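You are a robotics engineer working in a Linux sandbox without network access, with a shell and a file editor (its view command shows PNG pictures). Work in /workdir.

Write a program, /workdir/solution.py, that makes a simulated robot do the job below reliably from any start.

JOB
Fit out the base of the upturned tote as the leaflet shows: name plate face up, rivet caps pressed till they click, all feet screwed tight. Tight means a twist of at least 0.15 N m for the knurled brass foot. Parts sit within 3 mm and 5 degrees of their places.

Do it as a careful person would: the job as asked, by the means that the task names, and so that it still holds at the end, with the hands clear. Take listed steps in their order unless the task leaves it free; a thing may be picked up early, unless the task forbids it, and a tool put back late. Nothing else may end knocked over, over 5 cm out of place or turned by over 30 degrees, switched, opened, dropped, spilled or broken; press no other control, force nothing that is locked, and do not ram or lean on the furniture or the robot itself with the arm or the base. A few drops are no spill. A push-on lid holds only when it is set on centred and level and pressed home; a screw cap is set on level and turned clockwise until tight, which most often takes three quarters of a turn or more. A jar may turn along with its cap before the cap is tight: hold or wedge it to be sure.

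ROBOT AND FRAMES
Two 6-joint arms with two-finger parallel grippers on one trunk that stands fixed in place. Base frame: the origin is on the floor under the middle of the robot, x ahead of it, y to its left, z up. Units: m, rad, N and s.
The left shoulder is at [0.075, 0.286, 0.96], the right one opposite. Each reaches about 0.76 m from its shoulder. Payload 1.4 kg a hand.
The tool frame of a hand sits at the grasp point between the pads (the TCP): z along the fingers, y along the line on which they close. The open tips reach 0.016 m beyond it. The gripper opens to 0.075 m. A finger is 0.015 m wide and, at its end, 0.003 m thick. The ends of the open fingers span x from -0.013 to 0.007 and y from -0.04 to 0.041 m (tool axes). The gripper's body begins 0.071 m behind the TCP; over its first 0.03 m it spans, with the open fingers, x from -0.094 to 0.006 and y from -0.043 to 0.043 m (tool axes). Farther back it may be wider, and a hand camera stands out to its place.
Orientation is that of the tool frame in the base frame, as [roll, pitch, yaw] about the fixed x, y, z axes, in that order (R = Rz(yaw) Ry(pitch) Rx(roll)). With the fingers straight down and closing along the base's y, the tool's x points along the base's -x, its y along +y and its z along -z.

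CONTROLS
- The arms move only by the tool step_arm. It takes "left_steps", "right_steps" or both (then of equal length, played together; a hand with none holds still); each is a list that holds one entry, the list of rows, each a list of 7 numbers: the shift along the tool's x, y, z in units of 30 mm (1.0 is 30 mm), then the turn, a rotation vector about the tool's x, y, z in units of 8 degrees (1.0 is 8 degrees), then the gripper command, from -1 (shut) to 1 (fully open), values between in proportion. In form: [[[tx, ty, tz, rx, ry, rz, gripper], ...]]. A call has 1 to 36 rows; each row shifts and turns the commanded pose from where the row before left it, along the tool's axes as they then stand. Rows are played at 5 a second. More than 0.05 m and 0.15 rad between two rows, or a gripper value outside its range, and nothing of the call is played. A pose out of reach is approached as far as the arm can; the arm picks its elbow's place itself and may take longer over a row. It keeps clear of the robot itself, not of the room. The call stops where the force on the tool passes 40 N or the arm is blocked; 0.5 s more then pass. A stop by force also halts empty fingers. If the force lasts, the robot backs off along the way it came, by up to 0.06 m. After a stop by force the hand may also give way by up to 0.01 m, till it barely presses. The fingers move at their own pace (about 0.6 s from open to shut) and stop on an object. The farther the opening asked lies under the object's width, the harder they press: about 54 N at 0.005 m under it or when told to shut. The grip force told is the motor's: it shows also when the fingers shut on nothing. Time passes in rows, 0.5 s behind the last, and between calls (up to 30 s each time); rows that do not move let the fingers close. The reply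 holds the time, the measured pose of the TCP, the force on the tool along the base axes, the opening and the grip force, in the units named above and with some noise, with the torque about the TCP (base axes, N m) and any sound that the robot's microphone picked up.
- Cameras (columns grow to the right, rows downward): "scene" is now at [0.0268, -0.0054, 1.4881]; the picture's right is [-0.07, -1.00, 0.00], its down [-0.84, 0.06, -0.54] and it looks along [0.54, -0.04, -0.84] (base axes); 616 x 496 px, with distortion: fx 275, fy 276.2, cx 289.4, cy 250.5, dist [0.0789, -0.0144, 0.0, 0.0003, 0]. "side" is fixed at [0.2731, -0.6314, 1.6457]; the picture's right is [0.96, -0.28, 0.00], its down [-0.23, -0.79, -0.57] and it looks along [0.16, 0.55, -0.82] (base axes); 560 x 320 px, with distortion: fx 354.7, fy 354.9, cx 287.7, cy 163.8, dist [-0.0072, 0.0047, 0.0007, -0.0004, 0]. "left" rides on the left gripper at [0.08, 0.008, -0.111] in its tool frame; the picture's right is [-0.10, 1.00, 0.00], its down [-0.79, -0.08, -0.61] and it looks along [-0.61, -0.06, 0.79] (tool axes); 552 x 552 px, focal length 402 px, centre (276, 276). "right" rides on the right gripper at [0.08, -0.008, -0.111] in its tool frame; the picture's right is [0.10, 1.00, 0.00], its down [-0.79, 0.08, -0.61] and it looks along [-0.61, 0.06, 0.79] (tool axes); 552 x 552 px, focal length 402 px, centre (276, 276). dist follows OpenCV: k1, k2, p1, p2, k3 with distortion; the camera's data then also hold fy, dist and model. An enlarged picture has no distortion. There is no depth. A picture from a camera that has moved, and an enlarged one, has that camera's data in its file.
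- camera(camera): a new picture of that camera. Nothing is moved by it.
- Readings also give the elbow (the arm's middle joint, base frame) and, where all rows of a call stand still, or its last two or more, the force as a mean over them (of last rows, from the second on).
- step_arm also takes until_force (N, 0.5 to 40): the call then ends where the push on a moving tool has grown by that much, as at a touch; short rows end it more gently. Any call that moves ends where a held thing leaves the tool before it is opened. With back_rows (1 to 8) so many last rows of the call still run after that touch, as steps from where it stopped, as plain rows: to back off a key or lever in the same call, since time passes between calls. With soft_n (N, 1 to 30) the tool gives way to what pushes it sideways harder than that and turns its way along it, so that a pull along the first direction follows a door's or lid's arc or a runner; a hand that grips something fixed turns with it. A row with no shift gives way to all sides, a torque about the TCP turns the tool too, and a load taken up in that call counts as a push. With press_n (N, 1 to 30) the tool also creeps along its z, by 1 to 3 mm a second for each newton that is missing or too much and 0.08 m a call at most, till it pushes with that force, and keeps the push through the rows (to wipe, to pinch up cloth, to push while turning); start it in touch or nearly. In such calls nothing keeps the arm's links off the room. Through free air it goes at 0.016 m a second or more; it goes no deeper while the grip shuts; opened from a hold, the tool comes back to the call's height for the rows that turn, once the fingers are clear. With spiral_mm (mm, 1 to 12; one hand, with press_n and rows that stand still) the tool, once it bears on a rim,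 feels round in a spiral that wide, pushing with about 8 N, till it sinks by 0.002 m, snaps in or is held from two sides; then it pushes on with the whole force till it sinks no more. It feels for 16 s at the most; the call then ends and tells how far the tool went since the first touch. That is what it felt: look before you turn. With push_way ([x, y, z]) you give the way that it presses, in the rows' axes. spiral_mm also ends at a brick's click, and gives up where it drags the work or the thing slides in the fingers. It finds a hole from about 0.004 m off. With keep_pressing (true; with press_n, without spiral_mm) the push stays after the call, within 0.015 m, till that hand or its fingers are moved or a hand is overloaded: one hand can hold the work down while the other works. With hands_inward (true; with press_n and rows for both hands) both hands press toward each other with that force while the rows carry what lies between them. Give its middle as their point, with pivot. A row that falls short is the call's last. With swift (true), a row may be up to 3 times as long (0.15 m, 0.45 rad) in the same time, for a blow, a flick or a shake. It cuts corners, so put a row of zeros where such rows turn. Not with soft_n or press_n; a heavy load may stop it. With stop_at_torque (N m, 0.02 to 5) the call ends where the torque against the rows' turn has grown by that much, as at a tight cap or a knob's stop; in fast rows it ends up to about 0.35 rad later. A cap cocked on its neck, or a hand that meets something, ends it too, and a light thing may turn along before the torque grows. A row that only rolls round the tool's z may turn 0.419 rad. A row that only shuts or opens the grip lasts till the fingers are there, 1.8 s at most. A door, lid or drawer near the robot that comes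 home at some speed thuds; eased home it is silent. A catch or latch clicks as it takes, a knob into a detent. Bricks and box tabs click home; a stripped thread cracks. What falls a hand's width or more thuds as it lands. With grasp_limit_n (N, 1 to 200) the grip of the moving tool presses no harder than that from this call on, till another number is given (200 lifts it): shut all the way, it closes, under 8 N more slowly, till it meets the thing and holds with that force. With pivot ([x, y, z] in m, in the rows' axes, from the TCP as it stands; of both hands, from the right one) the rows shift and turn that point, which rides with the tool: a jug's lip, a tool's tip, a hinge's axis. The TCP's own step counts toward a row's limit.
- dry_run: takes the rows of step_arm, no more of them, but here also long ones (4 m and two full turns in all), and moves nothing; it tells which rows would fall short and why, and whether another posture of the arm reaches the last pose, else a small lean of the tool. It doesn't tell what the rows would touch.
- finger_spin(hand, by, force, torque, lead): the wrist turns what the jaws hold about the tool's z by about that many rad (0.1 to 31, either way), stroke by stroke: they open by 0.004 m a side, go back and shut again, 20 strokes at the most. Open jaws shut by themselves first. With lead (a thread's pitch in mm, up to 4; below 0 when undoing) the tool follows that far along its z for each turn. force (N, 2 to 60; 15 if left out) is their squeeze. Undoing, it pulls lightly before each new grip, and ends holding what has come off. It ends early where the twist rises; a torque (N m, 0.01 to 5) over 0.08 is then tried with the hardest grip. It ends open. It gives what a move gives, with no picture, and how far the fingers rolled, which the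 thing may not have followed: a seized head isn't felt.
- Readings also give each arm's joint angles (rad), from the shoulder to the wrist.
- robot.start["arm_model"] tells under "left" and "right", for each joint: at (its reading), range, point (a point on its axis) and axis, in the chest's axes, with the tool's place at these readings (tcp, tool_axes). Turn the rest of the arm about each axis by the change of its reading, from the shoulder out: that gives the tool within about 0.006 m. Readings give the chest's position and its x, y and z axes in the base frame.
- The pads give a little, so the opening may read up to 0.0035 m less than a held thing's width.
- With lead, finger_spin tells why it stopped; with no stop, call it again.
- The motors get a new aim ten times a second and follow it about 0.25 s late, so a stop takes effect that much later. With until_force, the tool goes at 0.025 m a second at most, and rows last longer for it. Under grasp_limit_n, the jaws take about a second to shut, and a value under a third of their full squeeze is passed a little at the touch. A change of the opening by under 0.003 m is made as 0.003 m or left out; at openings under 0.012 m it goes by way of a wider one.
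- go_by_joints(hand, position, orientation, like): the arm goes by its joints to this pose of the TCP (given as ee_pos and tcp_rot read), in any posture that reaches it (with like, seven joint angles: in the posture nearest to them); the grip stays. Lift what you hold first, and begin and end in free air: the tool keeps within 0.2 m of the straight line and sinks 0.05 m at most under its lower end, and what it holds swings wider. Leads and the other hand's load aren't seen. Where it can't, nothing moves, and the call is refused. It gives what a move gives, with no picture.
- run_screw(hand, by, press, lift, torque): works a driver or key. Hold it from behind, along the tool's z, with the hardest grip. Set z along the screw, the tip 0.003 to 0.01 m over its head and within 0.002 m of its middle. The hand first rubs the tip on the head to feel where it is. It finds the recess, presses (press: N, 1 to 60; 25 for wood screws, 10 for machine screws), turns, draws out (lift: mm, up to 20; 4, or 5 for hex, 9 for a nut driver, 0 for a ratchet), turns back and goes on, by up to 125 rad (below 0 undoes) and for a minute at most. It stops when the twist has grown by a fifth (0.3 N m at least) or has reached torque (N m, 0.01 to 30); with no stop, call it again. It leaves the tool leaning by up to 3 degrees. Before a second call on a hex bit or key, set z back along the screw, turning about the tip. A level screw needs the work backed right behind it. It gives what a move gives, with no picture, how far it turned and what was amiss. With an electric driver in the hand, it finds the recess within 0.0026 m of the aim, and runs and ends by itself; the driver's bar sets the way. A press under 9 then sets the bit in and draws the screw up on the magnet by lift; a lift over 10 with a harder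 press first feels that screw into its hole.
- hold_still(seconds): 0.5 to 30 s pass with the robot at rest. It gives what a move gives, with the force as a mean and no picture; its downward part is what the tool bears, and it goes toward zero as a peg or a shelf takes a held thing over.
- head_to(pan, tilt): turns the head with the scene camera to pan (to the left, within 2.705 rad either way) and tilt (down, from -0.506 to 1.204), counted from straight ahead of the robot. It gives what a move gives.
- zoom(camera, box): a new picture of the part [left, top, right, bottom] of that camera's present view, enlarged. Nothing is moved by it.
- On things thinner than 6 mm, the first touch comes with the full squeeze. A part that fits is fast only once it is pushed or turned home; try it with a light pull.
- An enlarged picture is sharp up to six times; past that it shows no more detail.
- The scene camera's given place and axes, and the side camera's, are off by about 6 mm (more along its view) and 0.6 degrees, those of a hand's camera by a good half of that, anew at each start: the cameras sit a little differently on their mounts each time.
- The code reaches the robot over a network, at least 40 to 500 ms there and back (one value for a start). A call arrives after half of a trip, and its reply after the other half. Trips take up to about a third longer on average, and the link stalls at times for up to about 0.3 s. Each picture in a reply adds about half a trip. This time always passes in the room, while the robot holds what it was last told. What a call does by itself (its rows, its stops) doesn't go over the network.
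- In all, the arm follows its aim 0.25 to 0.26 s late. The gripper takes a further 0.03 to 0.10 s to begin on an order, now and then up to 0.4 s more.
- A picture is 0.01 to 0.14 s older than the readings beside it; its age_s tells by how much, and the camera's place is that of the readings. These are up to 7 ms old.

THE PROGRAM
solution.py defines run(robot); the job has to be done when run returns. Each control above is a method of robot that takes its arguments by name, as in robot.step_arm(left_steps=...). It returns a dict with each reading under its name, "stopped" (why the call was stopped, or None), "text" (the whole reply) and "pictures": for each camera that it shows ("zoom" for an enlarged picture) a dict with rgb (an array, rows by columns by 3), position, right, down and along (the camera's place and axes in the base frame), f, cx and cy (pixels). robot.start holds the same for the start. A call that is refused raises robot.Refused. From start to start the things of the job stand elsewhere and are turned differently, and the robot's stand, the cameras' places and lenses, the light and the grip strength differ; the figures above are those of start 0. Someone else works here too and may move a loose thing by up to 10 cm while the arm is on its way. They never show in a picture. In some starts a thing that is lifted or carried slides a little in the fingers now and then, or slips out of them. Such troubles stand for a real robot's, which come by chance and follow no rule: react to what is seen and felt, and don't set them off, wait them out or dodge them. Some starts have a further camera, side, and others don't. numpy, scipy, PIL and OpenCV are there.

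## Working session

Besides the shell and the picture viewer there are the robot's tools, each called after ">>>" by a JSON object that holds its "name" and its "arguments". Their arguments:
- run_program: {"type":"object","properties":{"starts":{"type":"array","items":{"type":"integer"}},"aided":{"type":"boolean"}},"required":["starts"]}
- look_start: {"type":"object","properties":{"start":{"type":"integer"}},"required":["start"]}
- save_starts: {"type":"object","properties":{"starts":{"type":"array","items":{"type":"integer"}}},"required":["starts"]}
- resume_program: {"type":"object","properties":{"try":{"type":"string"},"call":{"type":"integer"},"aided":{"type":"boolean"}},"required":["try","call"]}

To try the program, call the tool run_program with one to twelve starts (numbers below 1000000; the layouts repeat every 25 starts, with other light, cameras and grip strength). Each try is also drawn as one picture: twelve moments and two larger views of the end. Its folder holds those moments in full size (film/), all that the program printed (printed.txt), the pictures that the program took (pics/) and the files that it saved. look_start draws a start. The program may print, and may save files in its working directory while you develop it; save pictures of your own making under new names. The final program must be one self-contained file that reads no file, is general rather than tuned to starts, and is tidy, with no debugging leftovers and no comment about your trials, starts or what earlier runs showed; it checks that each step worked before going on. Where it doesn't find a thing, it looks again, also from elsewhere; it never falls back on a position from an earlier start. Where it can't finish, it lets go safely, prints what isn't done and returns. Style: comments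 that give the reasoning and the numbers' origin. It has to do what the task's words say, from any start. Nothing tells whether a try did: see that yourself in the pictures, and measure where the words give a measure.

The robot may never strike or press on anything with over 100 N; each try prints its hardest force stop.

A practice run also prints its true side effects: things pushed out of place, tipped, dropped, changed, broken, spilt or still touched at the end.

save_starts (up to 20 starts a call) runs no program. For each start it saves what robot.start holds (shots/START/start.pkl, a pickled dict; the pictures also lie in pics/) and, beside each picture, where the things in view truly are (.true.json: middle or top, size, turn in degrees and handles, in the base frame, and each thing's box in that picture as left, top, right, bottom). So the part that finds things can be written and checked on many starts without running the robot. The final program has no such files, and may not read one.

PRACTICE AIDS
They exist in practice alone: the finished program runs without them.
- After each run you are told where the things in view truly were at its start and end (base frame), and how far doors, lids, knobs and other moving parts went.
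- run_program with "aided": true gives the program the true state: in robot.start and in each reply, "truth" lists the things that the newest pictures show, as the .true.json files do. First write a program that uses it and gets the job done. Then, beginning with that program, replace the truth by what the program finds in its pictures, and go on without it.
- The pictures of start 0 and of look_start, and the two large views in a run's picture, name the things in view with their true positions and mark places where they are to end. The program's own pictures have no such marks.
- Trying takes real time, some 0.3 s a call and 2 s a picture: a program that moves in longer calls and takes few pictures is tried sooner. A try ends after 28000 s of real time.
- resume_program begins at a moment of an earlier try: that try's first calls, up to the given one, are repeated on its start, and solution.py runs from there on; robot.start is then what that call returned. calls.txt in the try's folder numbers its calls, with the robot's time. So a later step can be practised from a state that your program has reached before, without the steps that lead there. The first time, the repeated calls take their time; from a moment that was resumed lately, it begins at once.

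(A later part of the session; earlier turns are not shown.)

View /workdir/tmp/o.png

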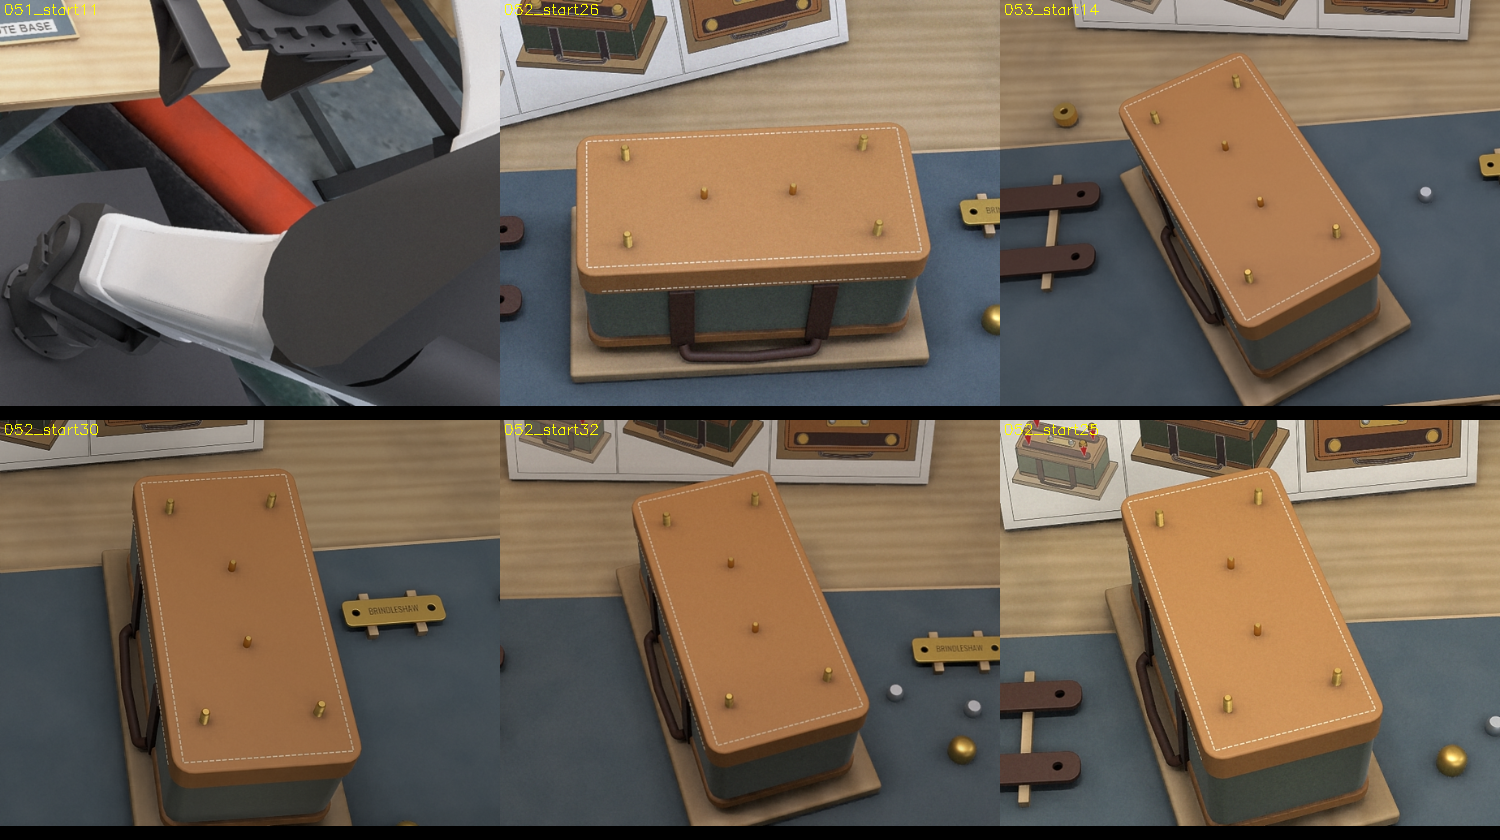

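>>> {"name": "run_program", "arguments": {"starts": [16,17]}}

```text
start 16: the program ran to its end; ended at 2202 s after 1074 calls; force stops 0; side effects: none; picture: runs/054_start16/film.png
truly, at the start (base frame, m): upturned tote bag middle [0.5, -0.042, 0.818], turned -88.0 degrees; leather runner middle [0.485, 0.233, 0.759], turned -88.0 degrees; leather runner middle [0.551, 0.235, 0.759], turned -88.0 degrees; brass name plate middle [0.562, -0.265, 0.758], turned -88.0 degrees; rivet cap middle [0.417, -0.217, 0.754], turned -143.0 degrees; rivet cap middle [0.553, -0.348, 0.754], turned 0.0 degrees; knurled brass foot middle [0.284, -0.073, 0.75], turned 94.0 degrees; knurled brass foot middle [0.606, 0.127, 0.757], turned 164.0 degrees; knurled brass foot middle [0.632, -0.145, 0.757], turned -166.0 degrees; knurled brass foot middle [0.396, -0.158, 0.757], turned -178.0 degrees; tote job board middle [0.48, -0.023, 0.748], turned -88.0 degrees
truly, at the end (base frame, m): upturned tote bag middle [0.465, -0.044, 0.818], turned -88.0 degrees; leather runner middle [0.503, -0.042, 0.876], turned -88.0 degrees; leather runner middle [0.428, -0.045, 0.876], turned -88.0 degrees; brass name plate middle [0.465, -0.044, 0.875], turned -88.0 degrees; rivet cap middle [0.466, -0.075, 0.883], turned 25.0 degrees; rivet cap middle [0.464, -0.013, 0.883], turned 40.0 degrees; knurled brass foot middle [0.431, -0.13, 0.887], turned -3.0 degrees; knurled brass foot middle [0.5, 0.042, 0.887], turned 123.0 degrees; knurled brass foot middle [0.426, 0.04, 0.887], turned 145.0 degrees; knurled brass foot middle [0.505, -0.128, 0.887], turned -49.0 degrees
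Fitting a plate: there is no free way.
Fitted a plate.
Fitted a cap.
Fitted a cap.
Fitted a runner.
Fitted a runner.
Fitted a foot.
Fitted a foot.
Fitted a foot.
Fitting a foot: a move was stopped: stopped in row 3 (right hand): the held thing left the tool; the commanded pose is now the measured one.
Fitted a foot.
All parts are fitted.

start 17: the program ran to its end; ended at 1877 s after 1051 calls; force stops 0; side effects: none; picture: runs/054_start17/film.png
truly, at the start (base frame, m): upturned tote bag middle [0.451, -0.104, 0.818], turned 28.0 degrees; leather runner middle [0.39, 0.18, 0.759], turned -91.0 degrees; leather runner middle [0.456, 0.179, 0.759], turned -91.0 degrees; brass name plate middle [0.445, -0.321, 0.758], turned -91.0 degrees; rivet cap middle [0.231, -0.188, 0.754], turned -102.0 degrees; rivet cap middle [0.457, -0.408, 0.754], turned 116.0 degrees; knurled brass foot middle [0.516, 0.101, 0.757], turned 3.0 degrees; knurled brass foot middle [0.326, 0.077, 0.757], turned -80.0 degrees; knurled brass foot middle [0.256, 0.032, 0.757], turned -23.0 degrees; knurled brass foot middle [0.344, -0.315, 0.757], turned 116.0 degrees; tote job board middle [0.374, -0.074, 0.748], turned -91.0 degrees
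truly, at the end (base frame, m): upturned tote bag middle [0.451, -0.104, 0.818], turned 28.0 degrees; leather runner middle [0.469, -0.137, 0.876], turned -152.0 degrees; leather runner middle [0.434, -0.071, 0.876], turned -152.0 degrees; brass name plate middle [0.451, -0.104, 0.875], turned -152.0 degrees; rivet cap middle [0.424, -0.119, 0.883], turned -77.0 degrees; rivet cap middle [0.479, -0.089, 0.883], turned 161.0 degrees; knurled brass foot middle [0.359, -0.111, 0.887], turned 30.0 degrees; knurled brass foot middle [0.394, -0.177, 0.887], turned -59.0 degrees; knurled brass foot middle [0.544, -0.097, 0.887], turned -92.0 degrees; knurled brass foot middle [0.509, -0.031, 0.887], turned -174.0 degrees
Fitted a plate.
Fitted a cap.
Fitted a cap.
Fitted a runner.
Fitting a runner: a move was stopped: stopped in row 3 (left hand): the held thing left the tool; the commanded pose is now the measured one.
Fitted a runner.
Fitted a foot.
Fitted a foot.
Fitted a foot.
Fitted a foot.
All parts are fitted.
```

```bash
cd /workdir && cmp solution.py final_v2.py && echo same && ls runs | tail -4
```

```text
same
053_start14
053_start15
054_start16
054_start17
```

>>> {"name": "run_program", "arguments": {"starts": [18,19]}}

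```text
start 18: the program ran to its end; ended at 4163 s after 2106 calls; force stops 0; side effects: none; picture: runs/055_start18/film.png
truly, at the start (base frame, m): upturned tote bag middle [0.479, -0.059, 0.818], turned -3.0 degrees; leather runner middle [0.393, 0.224, 0.759], turned -90.0 degrees; leather runner middle [0.459, 0.224, 0.759], turned -90.0 degrees; brass name plate middle [0.458, -0.276, 0.758], turned -90.0 degrees; rivet cap middle [0.412, 0.054, 0.754], turned 112.0 degrees; rivet cap middle [0.444, -0.341, 0.754], turned -67.0 degrees; knurled brass foot middle [0.54, 0.114, 0.753], turned -79.0 degrees; knurled brass foot middle [0.32, 0.237, 0.757], turned 8.0 degrees; knurled brass foot middle [0.275, -0.204, 0.757], turned -133.0 degrees; knurled brass foot middle [0.222, 0.028, 0.752], turned -95.0 degrees; tote job board middle [0.382, -0.031, 0.748], turned -90.0 degrees
truly, at the end (base frame, m): upturned tote bag middle [0.428, -0.058, 0.818], turned 8.0 degrees; leather runner middle [0.433, -0.095, 0.876], turned -172.0 degrees; leather runner middle [0.424, -0.021, 0.876], turned 9.0 degrees; brass name plate middle [0.429, -0.058, 0.875], turned -171.0 degrees; rivet cap middle [0.398, -0.062, 0.883], turned 121.0 degrees; rivet cap middle [0.459, -0.053, 0.883], turned 32.0 degrees; knurled brass foot middle [0.339, -0.034, 0.887], turned -109.0 degrees; knurled brass foot middle [0.507, -0.009, 0.887], turned 42.0 degrees; knurled brass foot middle [0.518, -0.082, 0.887], turned -67.0 degrees; knurled brass foot middle [0.35, -0.107, 0.887], turned -22.0 degrees
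Fitted a plate.
Fitted a cap.
Fitted a cap.
Fitted a runner.
Fitted a runner.
Fitting a foot: a pose is out of reach.
Fitted a foot.
Fitted a foot.
Fitted a foot.
Fitting a foot: no foot is within reach.
Fitting a foot: no foot is within reach.
Fitting a foot: no foot is within reach.
Fitting a foot: no foot is within reach.
Fitting a foot: no foot is within reach.
Fitting a foot: no foot is within reach.
Fitting a foot: no foot is within reach.
Fitting a foot: no foot is within reach.
Fitting a foot: no foot is within reach.
Fitting a foot: the foot is not where it was.
Fitted a foot.
All parts are fitted.

start 19: the program ran to its end; ended at 4287 s after 1496 calls; force stops 0; side effects: none; picture: runs/055_start19/film.png
truly, at the start (base frame, m): upturned tote bag middle [0.543, -0.069, 0.818], turned -90.0 degrees; leather runner middle [0.437, 0.205, 0.759], turned -90.0 degrees; leather runner middle [0.503, 0.205, 0.759], turned -90.0 degrees; brass name plate middle [0.5, -0.295, 0.758], turned -90.0 degrees; rivet cap middle [0.321, -0.17, 0.754], turned -4.0 degrees; rivet cap middle [0.462, -0.366, 0.754], turned 154.0 degrees; knurled brass foot middle [0.386, 0.096, 0.757], turned -169.0 degrees; knurled brass foot middle [0.4, -0.153, 0.757], turned 50.0 degrees; knurled brass foot middle [0.47, -0.413, 0.757], turned -43.0 degrees; knurled brass foot middle [0.542, -0.349, 0.757], turned 89.0 degrees; tote job board middle [0.425, -0.05, 0.748], turned -90.0 degrees
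truly, at the end (base frame, m): upturned tote bag middle [0.543, -0.069, 0.818], turned -90.0 degrees; leather runner middle [0.437, 0.205, 0.759], turned -90.0 degrees; leather runner middle [0.503, 0.205, 0.759], turned -90.0 degrees; brass name plate middle [0.544, -0.069, 0.875], turned -90.0 degrees; rivet cap middle [0.543, -0.038, 0.883], turned 89.0 degrees; rivet cap middle [0.552, -0.095, 0.882], turned -77.0 degrees; knurled brass foot middle [0.386, 0.096, 0.757], turned -169.0 degrees; knurled brass foot middle [0.4, -0.153, 0.757], turned 50.0 degrees; knurled brass foot middle [0.47, -0.413, 0.757], turned -43.0 degrees; knurled brass foot middle [0.542, -0.349, 0.757], turned 89.0 degrees
Fitting a plate: the plate is not where it was.
Fitted a plate.
Fitted a cap.
Fitting a cap: the cap is not on its pins.
Fitting a cap: the cap is not in the hand.
Fitting a cap: the cap is not where it was.
Fitting a cap: the cap is not in the hand.
Fitting a cap: the cap is not in the hand.
Fitting a cap: the cap is not in the hand.
Fitting a cap: the cap is not where it was.
Fitting a cap: no cap is within reach.
Fitting a cap: the cap is not in the hand.
Fitting a cap: the cap is not where it was.
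Fitting a cap: no cap is within reach.
Fitting a cap: the cap is not in the hand.
Giving up: a cap could not be fitted.
Not fitted: 1 x cap, 2 x runner, 4 x foot.
```

```bash
cd /workdir && cat src/k_job.py
```

```text
# ---------------------------------------------------------------------------------------------------------------
# The job
# ---------------------------------------------------------------------------------------------------------------
ALL_FITTED = [(kind, seat) for kind, seats in STEPS.items() for seat in seats]
TOTE_SHIFT = 0.037                      # with its scatter, this keeps the tote within the 5 cm that it may be out of place
HARD = 2.2                              # the cost of a grip at the very end of both reach and room


class Job(Work):
    def __init__(self, robot):
        super().__init__(robot)
        self.home = None                # where the tote stood at first
        self.swung = False              # whether it has been moved by the robot since the scene camera last saw it
        self.roomy = False              # whether all that is left to do is known to be within reach
        self.troubles = Trouble, robot.Refused, ValueError, cv2.error   # the last two: a fit to a picture that shows too little

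    def reach(self, p):
        return min(norm((p - arm.base)[:2]) for arm in self.arms.values())

    def hardest_first(self, seats):
        return sorted(seats, key=lambda seat: -self.reach((self.bench.tote.T @ seat)[:3, 3]))

    def plan(self, part, seat=None):
        seat = self.hardest_first(STEPS[part.kind])[-1] if seat is None else seat
        return Plan({arm: self.obstacles(arm, part) for arm in self.arms.values()}, self.bench, part, seat)

    def close_to_tote(self):
        return [part for part in self.bench.loose if part.kind.round and any(
            (np.abs(apply(inv(T), part.middle)[:2]) < TOTE_HALF + 0.16).all() for T in (self.bench.tote.T, self.home))]

    def take_costs(self, part, totes):
        """The cost of the best grip on a part, for each of some lists of boxes that the tote may fill."""
        best, width = np.full(len(totes), np.inf), opening(part.kind)
        boxes = {arm: self.obstacles(arm, part, tote=False) for arm in self.arms.values()}
        for (own, grip), arm in itertools.product(sorted(grips(part.kind, part.T), key=lambda entry: entry[0]), boxes):
            cost = own + strain(arm, grip(part.T), width, boxes[arm]) if own < best.max() else np.inf
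            if cost < best.max():
                q = arm.solve(grip(part.T))
                tight, roomy = (arm_hull(arm, q, width, caution=caution) for caution in (0.09, 0.2))
                best = np.array([old if old <= cost or gap(tight, tote) < 0 else min(old, cost + 0.4 * (gap(roomy, tote) < 0))
                                 for old, tote in zip(best, totes)])
        return best

    def runner_cost(self, T):
        """What it would cost, beyond the usual, to take a runner straight to each open seat with the tote at T. Passing
        it to the other arm is a poor way out, since the mat seldom has room for it."""
        bench, now = self.bench, self.bench.tote.T
        seats = [seat for seat in STEPS[RUNNER] if not any(np.allclose(seat, at) for _, at in bench.fitted)]
        bench.tote.T = T
        plans = [self.plan(part, seat) for part in [part for part in bench.loose if part.kind is RUNNER][:1] for seat in seats]
        costs = [plan.taking(plan.part.T, plan.seating)[0] for plan in plans]
        bench.tote.T = now
        self.note("runner", T[:2, 3], round(np.degrees(heading(T))), np.round(costs, 2).tolist())
        return float(np.clip(3 * (max(costs, default=0.0) - 1.5), 0, 8))

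    def place_for_tote(self, around, shift=TOTE_SHIFT, to_stay=True):
        """Where, near the pose around, the tote should stand for its studs and the parts round it to be within reach; and
        the cost of the hardest grip then. A part can be taken in its turn, or be set aside before or after the move."""
        bench = self.bench
        places = [bench.tote.T] + [shifted(around, shift * rot_z(way)[:, 0]) @ frame(rot_z(turn))
                                   for way in rad([90, 135, 180, 225, 270]) for turn in rad([0, -15, 15])]
        fixed = bench.fixtures() + [box_round(part.kind, part.T) for part in bench.loose if not part.kind.round]
        rim = np.array([(x, y, BOARD_Z - TOTE_Z) for x in np.linspace(-1, 1, 15) * PLINTH_HALF[0]
                        for y in np.linspace(-1, 1, 9) * PLINTH_HALF[1]])
        places = places[:1] + [T for T in places[1:] if bench.inside_board(T[:3, 3]) > 0.07
                               and gap(np.c_[apply(T, rim), np.full(len(rim), 0.012)], fixed) > 0]
        # Strokes get short from 0.55 m on, and there are none beyond 0.61 m.
        costs = np.array([sum((max(0.0, self.reach(p) - 0.55) / 0.025) ** 2 for p in apply(T, STUDS))
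                          + (T is not places[0]) * (3 + 3 * abs(heading(inv(places[0]) @ T))) for T in places])
        astray = inv(around) @ places[0]
        costs[0] += 100 * (norm(astray[:2, 3]) > shift + 0.008 or abs(heading(astray)) > rad(24))
        totes = [bench.tote_boxes(T, fitted) for fitted in (bench.fitted, ALL_FITTED) for T in places]
        efforts = [np.zeros(len(places))]
        for part in self.close_to_tote():
            early, late = self.take_costs(part, totes).reshape(2, -1)
            efforts.append(np.minimum(np.minimum(late, np.minimum(early, early[0]) + 0.4), 10))
        _, (best,) = cheapest([(cost, (i,)) for i, cost in enumerate(costs + 2 * np.sum(efforts, 0))],
                              lambda i: self.runner_cost(places[i]) if to_stay else 0.0)
        self.note("places", (costs + 2 * np.sum(efforts, 0)).round(1).tolist(), np.array(efforts)[:, best].round(2).tolist())
        return places[best], np.max(efforts, 0)[best]

    def set_aside(self, goal):
        """Moves the parts to free spots that would be hard, or harder, to take once the tote stands at goal with all
        fitted, unless they are harder still now. Returns the cost of the hardest grip that is left."""
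        bench, hardest = self.bench, 0.0
        for part in self.close_to_tote():
            for _ in range(3):
                now, later = self.take_costs(part, [bench.tote_boxes(bench.tote.T, bench.fitted), bench.tote_boxes(goal, ALL_FITTED)])
                plan, due = self.plan(part), later > min(now + 0.4, HARD / 2) and now < min(later + 0.2, 1.5 * HARD)
                way = plan.taking(part.T, plan.resting)[1] if due else None
                self.note("aside", part.kind.name, part.T[:3, 3], round(now, 2), round(later, 2), bool(way))
                if way is None:
                    break
                self.pick(way[0], part, way[1])
                if self.held:
                    self.lay_off()
                    later = 0.0
                    break
            hardest = max(hardest, later)
        return hardest

    def lay_off(self):
        for _ in range(4):
            _, S = self.plan(self.held).resting(self.working, self.H)
            self.put_down(self.working, self.taken_from if S is None else S)
            if not self.held:
                return
        raise Trouble(f"the {self.held.kind.name} does not come to stand")

    def walk_tote(self, goal):
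        """Brings each end of the tote to its place in turn. The other end stays or is dragged behind."""
        bench = self.bench
        ends = [vec(way * PLINTH_HALF[0], 0, 0) for way in (1, -1)]
        for _ in range(4):
            T = bench.tote.T
            misses = apply(goal, ends) - apply(T, ends)
            self.note("walk", misses)
            studs = [at for kind, at in bench.landmarks() if kind is STUD and norm(misses[int(at[0, 3] < 0)]) > 0.008]
            if not studs:
                return
            # The leading end, and there the leading stud: lifting by that one balances the pull, which would tip the tote.
            at = max(studs, key=lambda at: (T[:3, :3] @ (at[:3, 3] * (1, 3, 0)) + 3 * misses[int(at[0, 3] < 0)]) @ misses[int(at[0, 3] < 0)])
            lifted, resting = ends[::1 if at[0, 3] > 0 else -1]
            along = (apply(goal, lifted) - apply(T, resting)) * lifted[0]
            after = flat(*apply(goal, lifted), np.arctan2(along[1], along[0])) @ frame(p=-lifted)
            at = shifted(at, RUNNER.height * UP * any(kind is RUNNER for kind, _ in bench.fitted))
            self.swung = True
            self.swing(at, (after @ at)[:3, 3])
            self.check_tote()

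    def move_tote(self, goal):
        """Returns the cost of the hardest grip that is left."""
        self.note("room", (goal - self.bench.tote.T)[:2, 3], round(np.degrees(heading(inv(self.bench.tote.T) @ goal))))
        self.bench.reserved = self.bench.tote_boxes(goal, [])
        hardest = self.set_aside(goal)
        if norm(unnudge(inv(goal) @ self.bench.tote.T) * (1, 1, 0, 0, 0, 0.1)) < 0.01:
            return hardest
        self.walk_tote(goal)
        return self.set_aside(self.bench.tote.T)

    def make_room(self):
        """Brings the tote into easy reach. If it would still hem a part in, it first goes farther till that is got out.
        A closer look may show a part to be harder to take than it seemed; then all is planned once more."""
        self.home = self.bench.tote.T if self.home is None else self.home
        for _ in range(2):
            goal, hardest = self.place_for_tote(self.home)
            if hardest > HARD:
                farther, then = self.place_for_tote(goal, 0.06, to_stay=False)
                if then < hardest - 0.5:
                    self.move_tote(farther)
                    goal, _ = self.place_for_tote(self.home)
            if self.move_tote(goal) < HARD:
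                break
        self.roomy = True

    def choose(self, kind, seat):
        """The arm, the loose part and the grip that serve a seat best."""
        plans = [self.plan(part, seat) for part in self.bench.loose if part.kind is kind]
        ways = [(*plan.taking(plan.part.T, plan.seating), plan.part) for plan in plans]
        if all(way[0] > Plan.DETOUR + 1 for way in ways):
            ways += [(*plan.taking(plan.part.T, plan.going_on), plan.part) for plan in plans]
        _, way, part = min(ways, key=lambda way: way[0], default=(np.inf, None, None))
        if way is None:                 # they may have been misjudged, so they are forgotten and looked for again
            self.bench.loose = [part for part in self.bench.loose if part.kind is not kind]
            raise Trouble(f"no {kind.name} is within reach")
        self.note("choose", kind.name, part.T[:3, 3], way[0].hand, round(_, 2), round(np.degrees(lean_in_hand(inv(way[1](part.T)) @ part.T))))
        return way[0], part, way[1]

    def bring(self, kind, seat):
        """Gets a part onto the pins of a seat."""
        for _ in range(12):
            if not self.held:
                self.pick(*self.choose(kind, seat))
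                continue
            arm = self.working
            _, (to_seat, S) = self.plan(self.held, seat).going_on(arm, self.H)
            self.note("going on", round(_, 2), to_seat, round(np.degrees(lean_in_hand(self.H))))
            if S is None:
                raise Trouble(f"the {kind.name} cannot be brought on as it is held")
            if not to_seat:
                self.put_down(arm, S)
                continue
            self.set_on(arm, S)
            self.release(arm)
            self.bench.fitted.append((kind, seat))
            self.bench.unfinished = True
            return self.rise(arm)
        raise Trouble(f"no {kind.name} gets to its seat")

    def finish(self, kind, seat):
        """Checks that a part is on the pins of its seat, and presses or screws it home."""
        bench = self.bench
        for presses in range(4):
            at = self.see_seated(self.working, kind, seat)
            if at is None:
                raise Trouble(f"the {kind.name} is not on its pins")
            # A cap stands 2 mm proud before it snaps. One that has borne the full force twice may have done so unheard.
            if kind is not CAP or self.snapped or presses >= 2 and at[2, 3] < seat[2, 3] + 0.001:
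                break
            self.press(shifted(seat, 0.0015 * UP))
        else:
            raise Trouble("the cap does not snap")
        if kind is FOOT:
            self.screw(bench.fitted[-1][1])
            bench.fitted[-1] = kind, frame(p=(*seat[:2, 3], RUNNER.height))
        bench.unfinished = False

    def get_clear(self):
        """Leaves the working hand empty and over the work."""
        arm = self.working
        self.ease_off(arm)
        if not self.held or not self.gripping(arm, self.held.kind):
            self.held = None
            self.jaws(arm, min(JAW_OPEN, arm.width + 2 * CLEAR * (arm.squeeze > 5)))
        q = raised(arm, arm.q, arm.tool[2, 3] + HOVER)      # this also works at the very end of the arm's reach
        if gap(arm_hull(arm, arm.q, arm.width), self.obstacles(arm)) < 0.015 and q is not None:
            self.follow(arm, [arm.q + (q - arm.q) * share for share in np.linspace(0, 1, 4)])
        if self.held:
            self.lay_off()

    def check_tote(self):
        """If someone has moved the tote, that is where it belongs from now on."""
        before = self.bench.tote.T
        self.find_tote()
        if self.home is not None and not self.swung and norm((self.bench.tote.T - before)[:2, 3]) > 0.025:
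            self.home = self.bench.tote.T @ inv(flat(*before[:2, 3], TOTE_Z, heading(before))) @ self.home
            self.roomy = False
        self.swung = False

    def check_seat(self, kind, seat):
        """Looks whether a part sits on the pins of a seat, as it may after a slip."""
        bench = self.bench
        if not bench.unfinished:
            bench.fitted.append((kind, seat))
            bench.unfinished = True
        arm, _ = self.go_to_view(self.merits(kind, bench.tote.T @ seat)[0])
        if arm is None or self.see_seated(arm, kind, seat) is None:
            bench.fitted.pop()
            bench.unfinished = False

    def fit(self, kind, seat):
        """Fits one part. After a trouble the hand is cleared and everything is looked at anew. Returns whether it is done."""
        bench, self.snapped = self.bench, False
        for attempt in range(12):
            try:
                if attempt:
                    self.get_clear()
                    self.check_tote()
                    if bench.unfinished or kind in bench.missing():
                        self.check_seat(kind, seat)
                if bench.missing():
                    self.roomy = False
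                    self.search()
                if not bench.unfinished:
                    if not self.roomy:
                        self.make_room()
                    self.bring(kind, seat)
                self.finish(kind, seat)
                print(f"Fitted a {kind.name}.")
                return True
            except self.troubles as trouble:
                print(f"Fitting a {kind.name}: {trouble}.")
                if self.aim:
                    self.aim[0].setbacks.append(self.aim[1])
                self.aim = None
        return False

    def do(self):
        """The leaflet's steps in their order. Each part rests on those before it, so the first failure ends the job."""
        try:
            self.find_bench()
            for arm in self.arms.values():
                self.calibrate(arm)
            for kind, seats in STEPS.items():
                for seat in self.hardest_first(seats):
                    if not self.fit(kind, seat):
                        raise Trouble(f"a {kind.name} could not be fitted")
        except self.troubles as trouble:
            print(f"Giving up: {trouble}.")
        for step in [self.get_clear] + [functools.partial(self.park, arm) for arm in self.arms.values()]:
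            try:
                step()
            except self.troubles as trouble:
                print(f"Clearing the hands: {trouble}.")
        done = [kind for kind, _ in self.bench.fitted[:len(self.bench.fitted) - self.bench.unfinished]]
        undone = [f"{len(seats) - done.count(kind)} x {kind.name}" for kind, seats in STEPS.items() if done.count(kind) < len(seats)]
        print("Not fitted: " + ", ".join(undone) + "." if undone else "All parts are fitted.")


def run(robot):
    Job(robot).do()
```

```bash
cd /workdir && cat src/j_work.py
```

```text
# ---------------------------------------------------------------------------------------------------------------
# The handwork
# ---------------------------------------------------------------------------------------------------------------
HOLD_N = 40
TWIST_N = 38                            # the pads slip on a foot's rim at about 0.011 m times this, which spares the thread
TIGHT_NM = 0.22                         # half as much again as is asked, on top of the joints' friction


def pin_tips(kind):
    return (POST if kind in (PLATE, CAP) else STUD).height


def bell(x, sigma):
    return np.exp(-0.5 * (x / sigma) ** 2) / (sigma * np.sqrt(2 * np.pi))


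class Sighting:
    """How the camera may misjudge a held part's holes against their pins, as weighted samples. It sees them about 1 mm too
    near, give or take 1.2 mm and at times much more, and 0.5 mm off across its line of sight. Places are in the tote's
    axes: sideways from the pins, and over the leather."""

    def __init__(self, kind, rest, S, sight):
        draw, n, holes = np.random.default_rng(0), 5000, np.array(kind.holes or [np.zeros(3)])
        self.errors = (0.0012 * draw.standard_t(3, (n, 1, 1)) - 0.001) * sight + 0.0005 * draw.normal(size=(n, 1, 3))
        self.errors = self.errors + 0.006 * np.abs(holes[:, :1]) * draw.normal(size=(n, len(holes), 2)) @ S[:3, 1:3].T
        self.weights = np.full(n, 1 / n)
        self.tips, self.rest = pin_tips(kind), min(rest, pin_tips(kind) - 0.003)

    def finds(self, places):
        """For each sample and hole, the chance that the pin's tip finds it: it does from 1.4 mm off."""
        return 0.95 / (1 + (np.linalg.norm(places[..., :2] - self.errors[..., :2], axis=-1) / 0.0014) ** 4)

    def best(self):
        """The places that are likeliest to be over the pins, and the height at which the part seems to meet their tips."""
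        places = self.errors[np.random.default_rng(0).choice(len(self.weights), 150, p=self.weights), :, :2]
        return (places[np.argmax(self.finds(places[:, None]).prod(2) @ self.weights)],
                self.tips + self.weights @ self.errors[..., 2].mean(1))

    def learn(self, landed, ended):
        """Takes in where the holes met the pins' tips and where they ended up. Returns the chance that all are on: then
        they have slid to the pins and sunk. Otherwise they have stayed where they landed, one at least at the tips' height."""
        found, true = self.finds(landed), ended - self.errors
        top, span = true[..., 2].max(1), self.tips - self.rest
        sunk = np.interp(top, (self.rest - 0.0012, self.rest, self.tips - 0.001), (0, 2 / span, 0))
        on = found.prod(1) * sunk * bell(np.linalg.norm(true[..., :2], axis=-1).mean(1), 0.0005) * bell(0, 0.0005)
        slid = np.linalg.norm((ended - landed)[:, :2], axis=1).mean()
        off = ((1 - found.prod(1)) * np.where(true[..., 2] < self.tips - 0.003, found, 1).prod(1)
               * bell(top - self.tips, 0.0005) * np.mean([bell(slid, s) * bell(0, s) for s in (0.0006, 0.0015)]))
        odd = 0.01 / 0.006 ** 3         # one dab in a hundred ends anywhere within some millimetres
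        chance = self.weights @ on / (self.weights @ (on + off + odd))
        self.weights = self.weights * (on + off + odd) / (self.weights @ (on + off + odd))
        return chance


class Work(Survey):
    def spot(self, arm, part, known=False):
        """Looks at a loose part from the hand that hovers over it. If it is not there, it is forgotten."""
        kind = part.kind
        score, seen = self.identify(arm, kind, part.T @ frame(p=kind.height / 2 * UP), known)
        self.note("spot", kind.name, round(score, 2), seen.middle - part.middle, round(np.degrees(seen.tilt)))
        if score < 0.5:
            self.bench.loose.remove(part)
            raise Trouble(f"the {kind.name} is not where it was")
        part.T, part.covariance = seen.T, seen.covariance

    def pick(self, arm, part, grip):
        """Takes a part, unless it turns out to lie so that the grip has to be chosen anew."""
        kind, axis = part.kind, part.T[:3, 2]
        self.jaws(arm, opening(kind))
        self.reach_for(arm, shifted(grip(part.T), HOVER * UP))
        self.spot(arm, part, known=True)
        if norm(part.T[:3, 2] - axis) > 0.15 or np.isinf(strain(arm, grip(part.T), opening(kind) - 0.003, self.obstacles(arm, part))):
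            return
        self.grasp(arm, part, grip, (HOVER / 2, 0.0))

    def grasp(self, arm, part, grip, heights):
        """Comes down on a part, with a look from each of the heights, and lifts it."""
        kind = part.kind
        for height in heights:
            self.settle(arm, shifted(grip(part.T), height * UP), 0.002, 0.002)
            part.loosen(0.0003, 0.0003)
            part.refine(self.look_at(arm, kind, part.T, 0.008), 0.003)
        self.settle(arm, grip(part.T), 0.001, 0.001)
        self.jaws(arm, 0.0, grasp_limit_n=HOLD_N)
        self.bench.loose.remove(part)
        self.H = squared(kind, inv(arm.tool) @ part.T)
        part.loosen(0.0004, 0.0003, 0.015, 0.0 if kind.round else 0.015)
        self.held, self.taken_from, part.T = part, part.T, self.H
        self.rise(arm)
        arm.stray = np.zeros(3)
        self.see_held(arm)

    def release(self, arm):
        self.ease_off(arm)
        part, self.held = self.held, None
        part.T = arm.tool @ self.H
        self.jaws(arm, opening(part.kind))
        return part

    def put_down(self, arm, S):
        """Sets the held part down at S, and looks how it has come to lie. On its side it would roll away, so there it is
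        kept between the fingers, looked at with the hand upright, and taken again from as far toward its top as can be."""
        kind = self.held.kind
        self.reach_for(arm, shifted(S @ inv(self.H), HOVER * UP))
        P, _ = on_floor(kind, shifted(S @ inv(self.H), -0.0005 * UP), min(BOARD_Z, lowest(kind, S)))
        self.settle(arm, shifted(P, 0.003 * UP), 0.002)
        self.bear(arm, [(P, 0), (P, 1)], self.H[:3, 3])
        part = self.release(arm)
        self.bench.loose.append(part)
        if abs(S[2, 2]) < 0.65:
            self.call("hold_still", seconds=1.0)
            self.swing_round(arm, part, lambda P: abs(P[2, 0]))
            self.spot(arm, part)
            grip = abs(part.T[2, 2]) < 0.65 and self.swing_round(arm, part, lambda P: abs(lean_in_hand(inv(P) @ part.T)))
            if grip:
                return self.grasp(arm, part, grip, (0.002,))
        self.rise(arm)
        self.spot(arm, part)

    def swing_round(self, arm, part, cost):
        """Swings the open hand round a part that lies on its side between the fingers, to the grip whose tool pose costs
        least. Returns that grip, or None if there is no room."""
        kind, now, boxes = part.kind, arm.tool, self.obstacles(arm, part)
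        facing = np.arctan2(-now[0, 1], now[1, 1])
        yaw = facing + wrap(np.arctan2(part.T[1, 2], part.T[0, 2]) - facing, np.pi)
        poses = [round_grip(kind, part.T, attitude(yaw, lean)) for lean in LEANS]
        _, best = cheapest([(3 * cost(P), (P,)) for P in poses], lambda P: strain(arm, P, opening(kind), boxes))
        if best is None:
            return None
        self.go(arm, [now] + [shifted(round_grip(kind, part.T, P[:3, :3]), 0.002 * UP) for P in line(now, best[0], turn=0.08)])
        return functools.partial(round_grip, kind, R=best[0][:3, :3])

    def holes(self, arm, S):
        """Where the held part's holes are on the tote: sideways from their places at S, and over the leather."""
        holes = self.held.kind.holes or [np.zeros(3)]
        return apply(inv(self.bench.tote.T) @ arm.tool @ self.H, holes) - apply(S, holes) * (1, 1, 0)

    def pose_for(self, S, aims, height):
        """The tool's pose that puts the held part's holes at aims from their places at S, at that height."""
        turn = 0.0 if len(aims) == 1 else (aims[0] - aims[1]) @ S[:2, 1] / (2 * self.held.kind.holes[0][0])
        return self.bench.tote.T @ frame(rot_z(turn) @ S[:3, :3], (*(S[:2, 3] + aims.mean(0)), height)) @ inv(self.H)

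    def set_on(self, arm, S):
        """Lets the held part down on its pins toward S, its pose on the tote. The camera's error is as large as the holes'
        play, so the part is dabbed down, each time at the likeliest place left. The arm is so soft that a miss costs only
        two newtons, and the height at which it stops tells of the camera's error."""
        kind = self.held.kind
        self.reach_for(arm, shifted(self.bench.tote.T @ S @ inv(self.H), HOVER * UP))
        view = self.see_tote(arm)
        self.see_held(arm, view)
        # A cap stands 2 mm proud till it is pressed, and fingertips that reach under a part meet the leather before it does.
        rest = S[2, 3] + max(0.002 * (kind is CAP), on_floor(kind, S @ inv(self.H), -0.001)[1])
        sighting = Sighting(kind, rest, S, self.bench.tote.T[:3, :3].T @ unit(apply(arm.tool, self.H[:3, 3]) - view.T[:3, 3]))
        for _ in range(14):
            aims, level = sighting.best()
            for _ in range(2):
                self.settle(arm, self.pose_for(S, aims, level + 0.005), 0.0007, 0.002, apply(self.H, kind.holes or [np.zeros(3)]))
                self.see_held(arm, self.see_tote(arm))
                over = self.holes(arm, S)
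                if np.linalg.norm(over[:, :2] - aims, axis=1).max() < 0.0012:
                    break
            self.note("aim", aims, "over", over)
            self.rise(arm, level - 0.001 - over[:, 2].mean(), 0.002)
            landed = self.holes(arm, S)
            self.rise(arm, -0.007, 0.002)
            self.see_held(arm, self.see_tote(arm))
            chance = sighting.learn(landed, self.holes(arm, S))
            self.note("dab", landed, self.holes(arm, S), round(chance, 2))
            if chance > 0.92:
                return self.sink(arm, S)
            self.rise(arm, 0.013)
        raise Trouble(f"the {kind.name} does not go on")

    def sink(self, arm, S):
        """Bears lightly on the part, which is on its pins, till it sinks no more."""
        for _ in range(4):
            holes = self.holes(arm, S)
            P = self.pose_for(S, holes[:, :2], max(holes[:, 2].mean() - 0.002, S[2, 3]))
            self.bear(arm, [(P, 4)] * 2, self.H[:3, 3])
            self.note("sink", self.holes(arm, S))
            if holes[:, 2].mean() - self.holes(arm, S)[:, 2].mean() < 0.0005:
                return

    def see_seated(self, arm, kind, at):
        """The pose on the tote of a part that should be on its pins near the pose at, or None if it is not. The pins
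        fix its place, so that the slanting view tells its height, to 2 mm. Only a slab can lie on their tips."""
        view = self.see_tote(arm)
        part = Thing(kind, self.bench.tote.T @ at, 0.0005, 0.003, 0.03, 0.0 if kind.round else 0.005)
        found = part.refine(view, 0.004) and present(kind, view, part.T)
        if kind.round and not found:
            view = self.look_at(arm, kind, part.T, 0.008)
            found = part.refine(view, 0.004) and present(kind, view, part.T)
        seen = inv(self.bench.tote.T) @ part.T
        self.note("seated", kind.name, found, seen[:3, 3], round(np.degrees(np.arccos(min(1, seen[2, 2]))), 1))
        on_pins = apply(seen, kind.holes or [np.zeros(3)])[:, 2].max() < pin_tips(kind) * (1.0 if kind.round else 0.55)
        return seen if found and on_pins and norm((seen - at)[:2, 3]) < 0.0025 else None

    def stance(self, pose, width, lean=0.0, way=(0, 0, 0)):
        """The arm and attitude that serve best for the tool's pose(attitude), leaning about as much as is asked, and for
        going some way on from there."""
        def cost(arm, R):
            return strain(arm, pose(R), width, boxes[arm]) + min(3.0, strain(arm, shifted(pose(R), way), width, FENCE))

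        boxes = {arm: self.obstacles(arm) for arm in self.arms.values()}
        _, best = cheapest([(lean_cost(other - lean) + 0.3 * (arm is not self.working), (arm, attitude(yaw, other)))
                            for yaw in YAWS for other in LEANS for arm in boxes], cost)
        if best is None:
            raise Trouble("a place on the tote is out of reach")
        return best

    def press(self, at):
        """Bears with the shut fingertips on the cap at a pose on the tote, harder and harder till it is heard to snap.
        It takes up to 25 N, and the robot stops by itself at 40 N."""
        def pose(R):
            return shifted(slab_grip(CAP, R, 0.0, -CAP.height), (self.bench.tote.T @ at)[:3, 3])

        arm, R = self.stance(lambda R: shifted(pose(R), 0.001 * UP), 0.0)
        self.jaws(arm, opening(CAP))
        self.reach_for(arm, shifted(pose(R), HOVER * UP))
        self.see_tote(arm)
        self.jaws(arm, 0.0)
        P = pose(R)
        self.settle(arm, shifted(P, 0.004 * UP))
        point = apply(inv(P) @ self.bench.tote.T @ at, CAP.height * UP)
        self.bear(arm, [(shifted(P, 0.002 * UP), 0), (P, 0), (P, 3)], point)
        for force in (12, 19, 26, 33):
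            stopped = self.bear(arm, [(P, force - 3), (P, force), (P, force)], point)
            self.note("press", force, arm.force[2], (inv(P) @ arm.tool)[:3, 3], self.snapped, stopped)
            if stopped or self.snapped:
                break
        self.rise(arm)
        self.jaws(arm, opening(CAP))

    def swing(self, at, goal):
        """Lifts one end of the tote just off the board by the stud at a pose on it, and carries that stud to the point
        goal. The tote is too heavy to slide or to lift whole; an end takes about 15 N. The force is built up from what
        is missing to a point that runs a little ahead, at about the arm's own stiffness, so that nothing jumps."""
        def pose(R):
            return round_grip(STUD, self.bench.tote.T @ at, R)

        way = goal - (self.bench.tote.T @ at)[:3, 3]
        arm, R = self.stance(pose, opening(STUD), rad(20), way)     # leaning leaves the wrist room to give
        self.jaws(arm, opening(STUD))
        self.reach_for(arm, shifted(pose(R), HOVER * UP))
        self.see_tote(arm)
        self.settle(arm, pose(R))
        self.jaws(arm, 0.0, grasp_limit_n=50)
        if not self.gripping(arm, STUD):
            raise Trouble("the stud is not in the hand")
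        start, stood, point, pull = arm.tool, self.bench.tote.T, FINGERTIPS[0], 8 * UP
        for _ in range(35):
            gone = apply(arm.tool, point) - apply(start, point)
            left = (way - gone) * (1, 1, 0)
            self.bench.tote.T = shifted(stood, gone * (0.6, 0.6, 0))        # roughly, till it is looked at again
            self.note("swing", gone, pull / 1000, arm.force / 1000)
            if norm(left) < 0.003 or norm(pull[:2]) > 13 or pull[2] > 23 or arm.solve(shifted(start, gone), arm.q) is None:
                break
            step = left * min(1.0, 0.004 / norm(left)) * (gone[2] > 0.002 or pull[2] > 15)
            lag = step if norm(pull[:2]) == 0 else ahead - gone * (1, 1, 0)
            ahead = gone * (1, 1, 0) + step
            pull = pull + 250 * lag + 300 * (0.005 - gone[2]) * UP
            if self.bear(arm, [(shifted(start, ahead + 0.003 * UP), 0)], point, pull):
                break
        for share in (0.6, 0.3, 0.0):
            self.bear(arm, [(shifted(start, gone * (1, 1, 0)), 0)], point, share * pull[2] * UP)
        self.ease_off(arm)
        self.jaws(arm, opening(STUD))
        self.rise(arm)

    def screw(self, at):
        """Turns the foot that sits at a pose on the tote clockwise, stroke by stroke, till it is down and tight."""
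        bench = self.bench
        level = frame(p=(bench.tote.T @ at)[:3, 3])
        boxes = {arm: self.obstacles(arm, at) for arm in self.arms.values()}
        cost, lean, first, last, arm = min(((*stroke(arm, level, boxes[arm]), arm) for arm in boxes), key=lambda way: way[0])
        if np.isinf(cost):
            raise Trouble("the foot is out of reach")
        self.note("stroke", arm.hand, round(cost, 2), *np.degrees([lean, first, last]).round())
        yaws = np.linspace(first, last, round((first - last) / rad(10)) + 1)

        def poses(at):
            return [round_grip(FOOT, frame(p=(bench.tote.T @ at)[:3, 3]), attitude(yaw, lean)) for yaw in yaws]

        self.jaws(arm, opening(FOOT))
        self.reach_for(arm, shifted(poses(at)[0], HOVER * UP))
        seat, turned, stops = at, 0.0, 0
        while turned < 8 * 2 * np.pi and stops < 7:
            at = self.see_seated(arm, FOOT, frame(p=(*seat[:2, 3], at[2, 3])))
            if at is None:
                raise Trouble("the foot is not on its stud")
            # The thread takes four turns and 4 mm. The oftener the foot has stood fast, the less its height is doubted.
            if stops >= 2 and (turned > 3.5 * 2 * np.pi or at[2, 3] < RUNNER.height + 0.0005 * (stops + 1)):
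                return self.rise(arm)
            path = poses(at)
            self.settle(arm, path[0], 0.001, 0.0012)
            self.jaws(arm, 0.0, grasp_limit_n=TWIST_N)
            point, before = apply(inv(path[0]) @ bench.tote.T, at[:3, 3]), arm.tool
            force = 4 if turned < 2 * np.pi else 2      # to start the thread; later it would only make slipping pads sink
            self.bear(arm, [(path[0], force)], point)
            stopped = self.bear(arm, [(P, force) for P in path[1:]], point, stop_at_torque=TIGHT_NM)
            turn = -rotvec(arm.tool[:3, :3] @ before[:3, :3].T)[2]
            self.note("turn", round(turned / 2 / np.pi, 2), round(np.degrees(turn)), stopped, arm.torque, arm.force / 1000, arm.width, arm.squeeze)
            turned += max(turn, 0.3)
            stops = stops + 1 if stopped and (stops == 0 or turn < 0.6) else 0
            self.ease_off(arm)
            self.jaws(arm, opening(FOOT))
            self.go(arm, [arm.tool] + path[:max(1, round(turn / rad(10)))][::-1])
        raise Trouble("the foot does not come tight")

    def note(self, *words):
        pass
```

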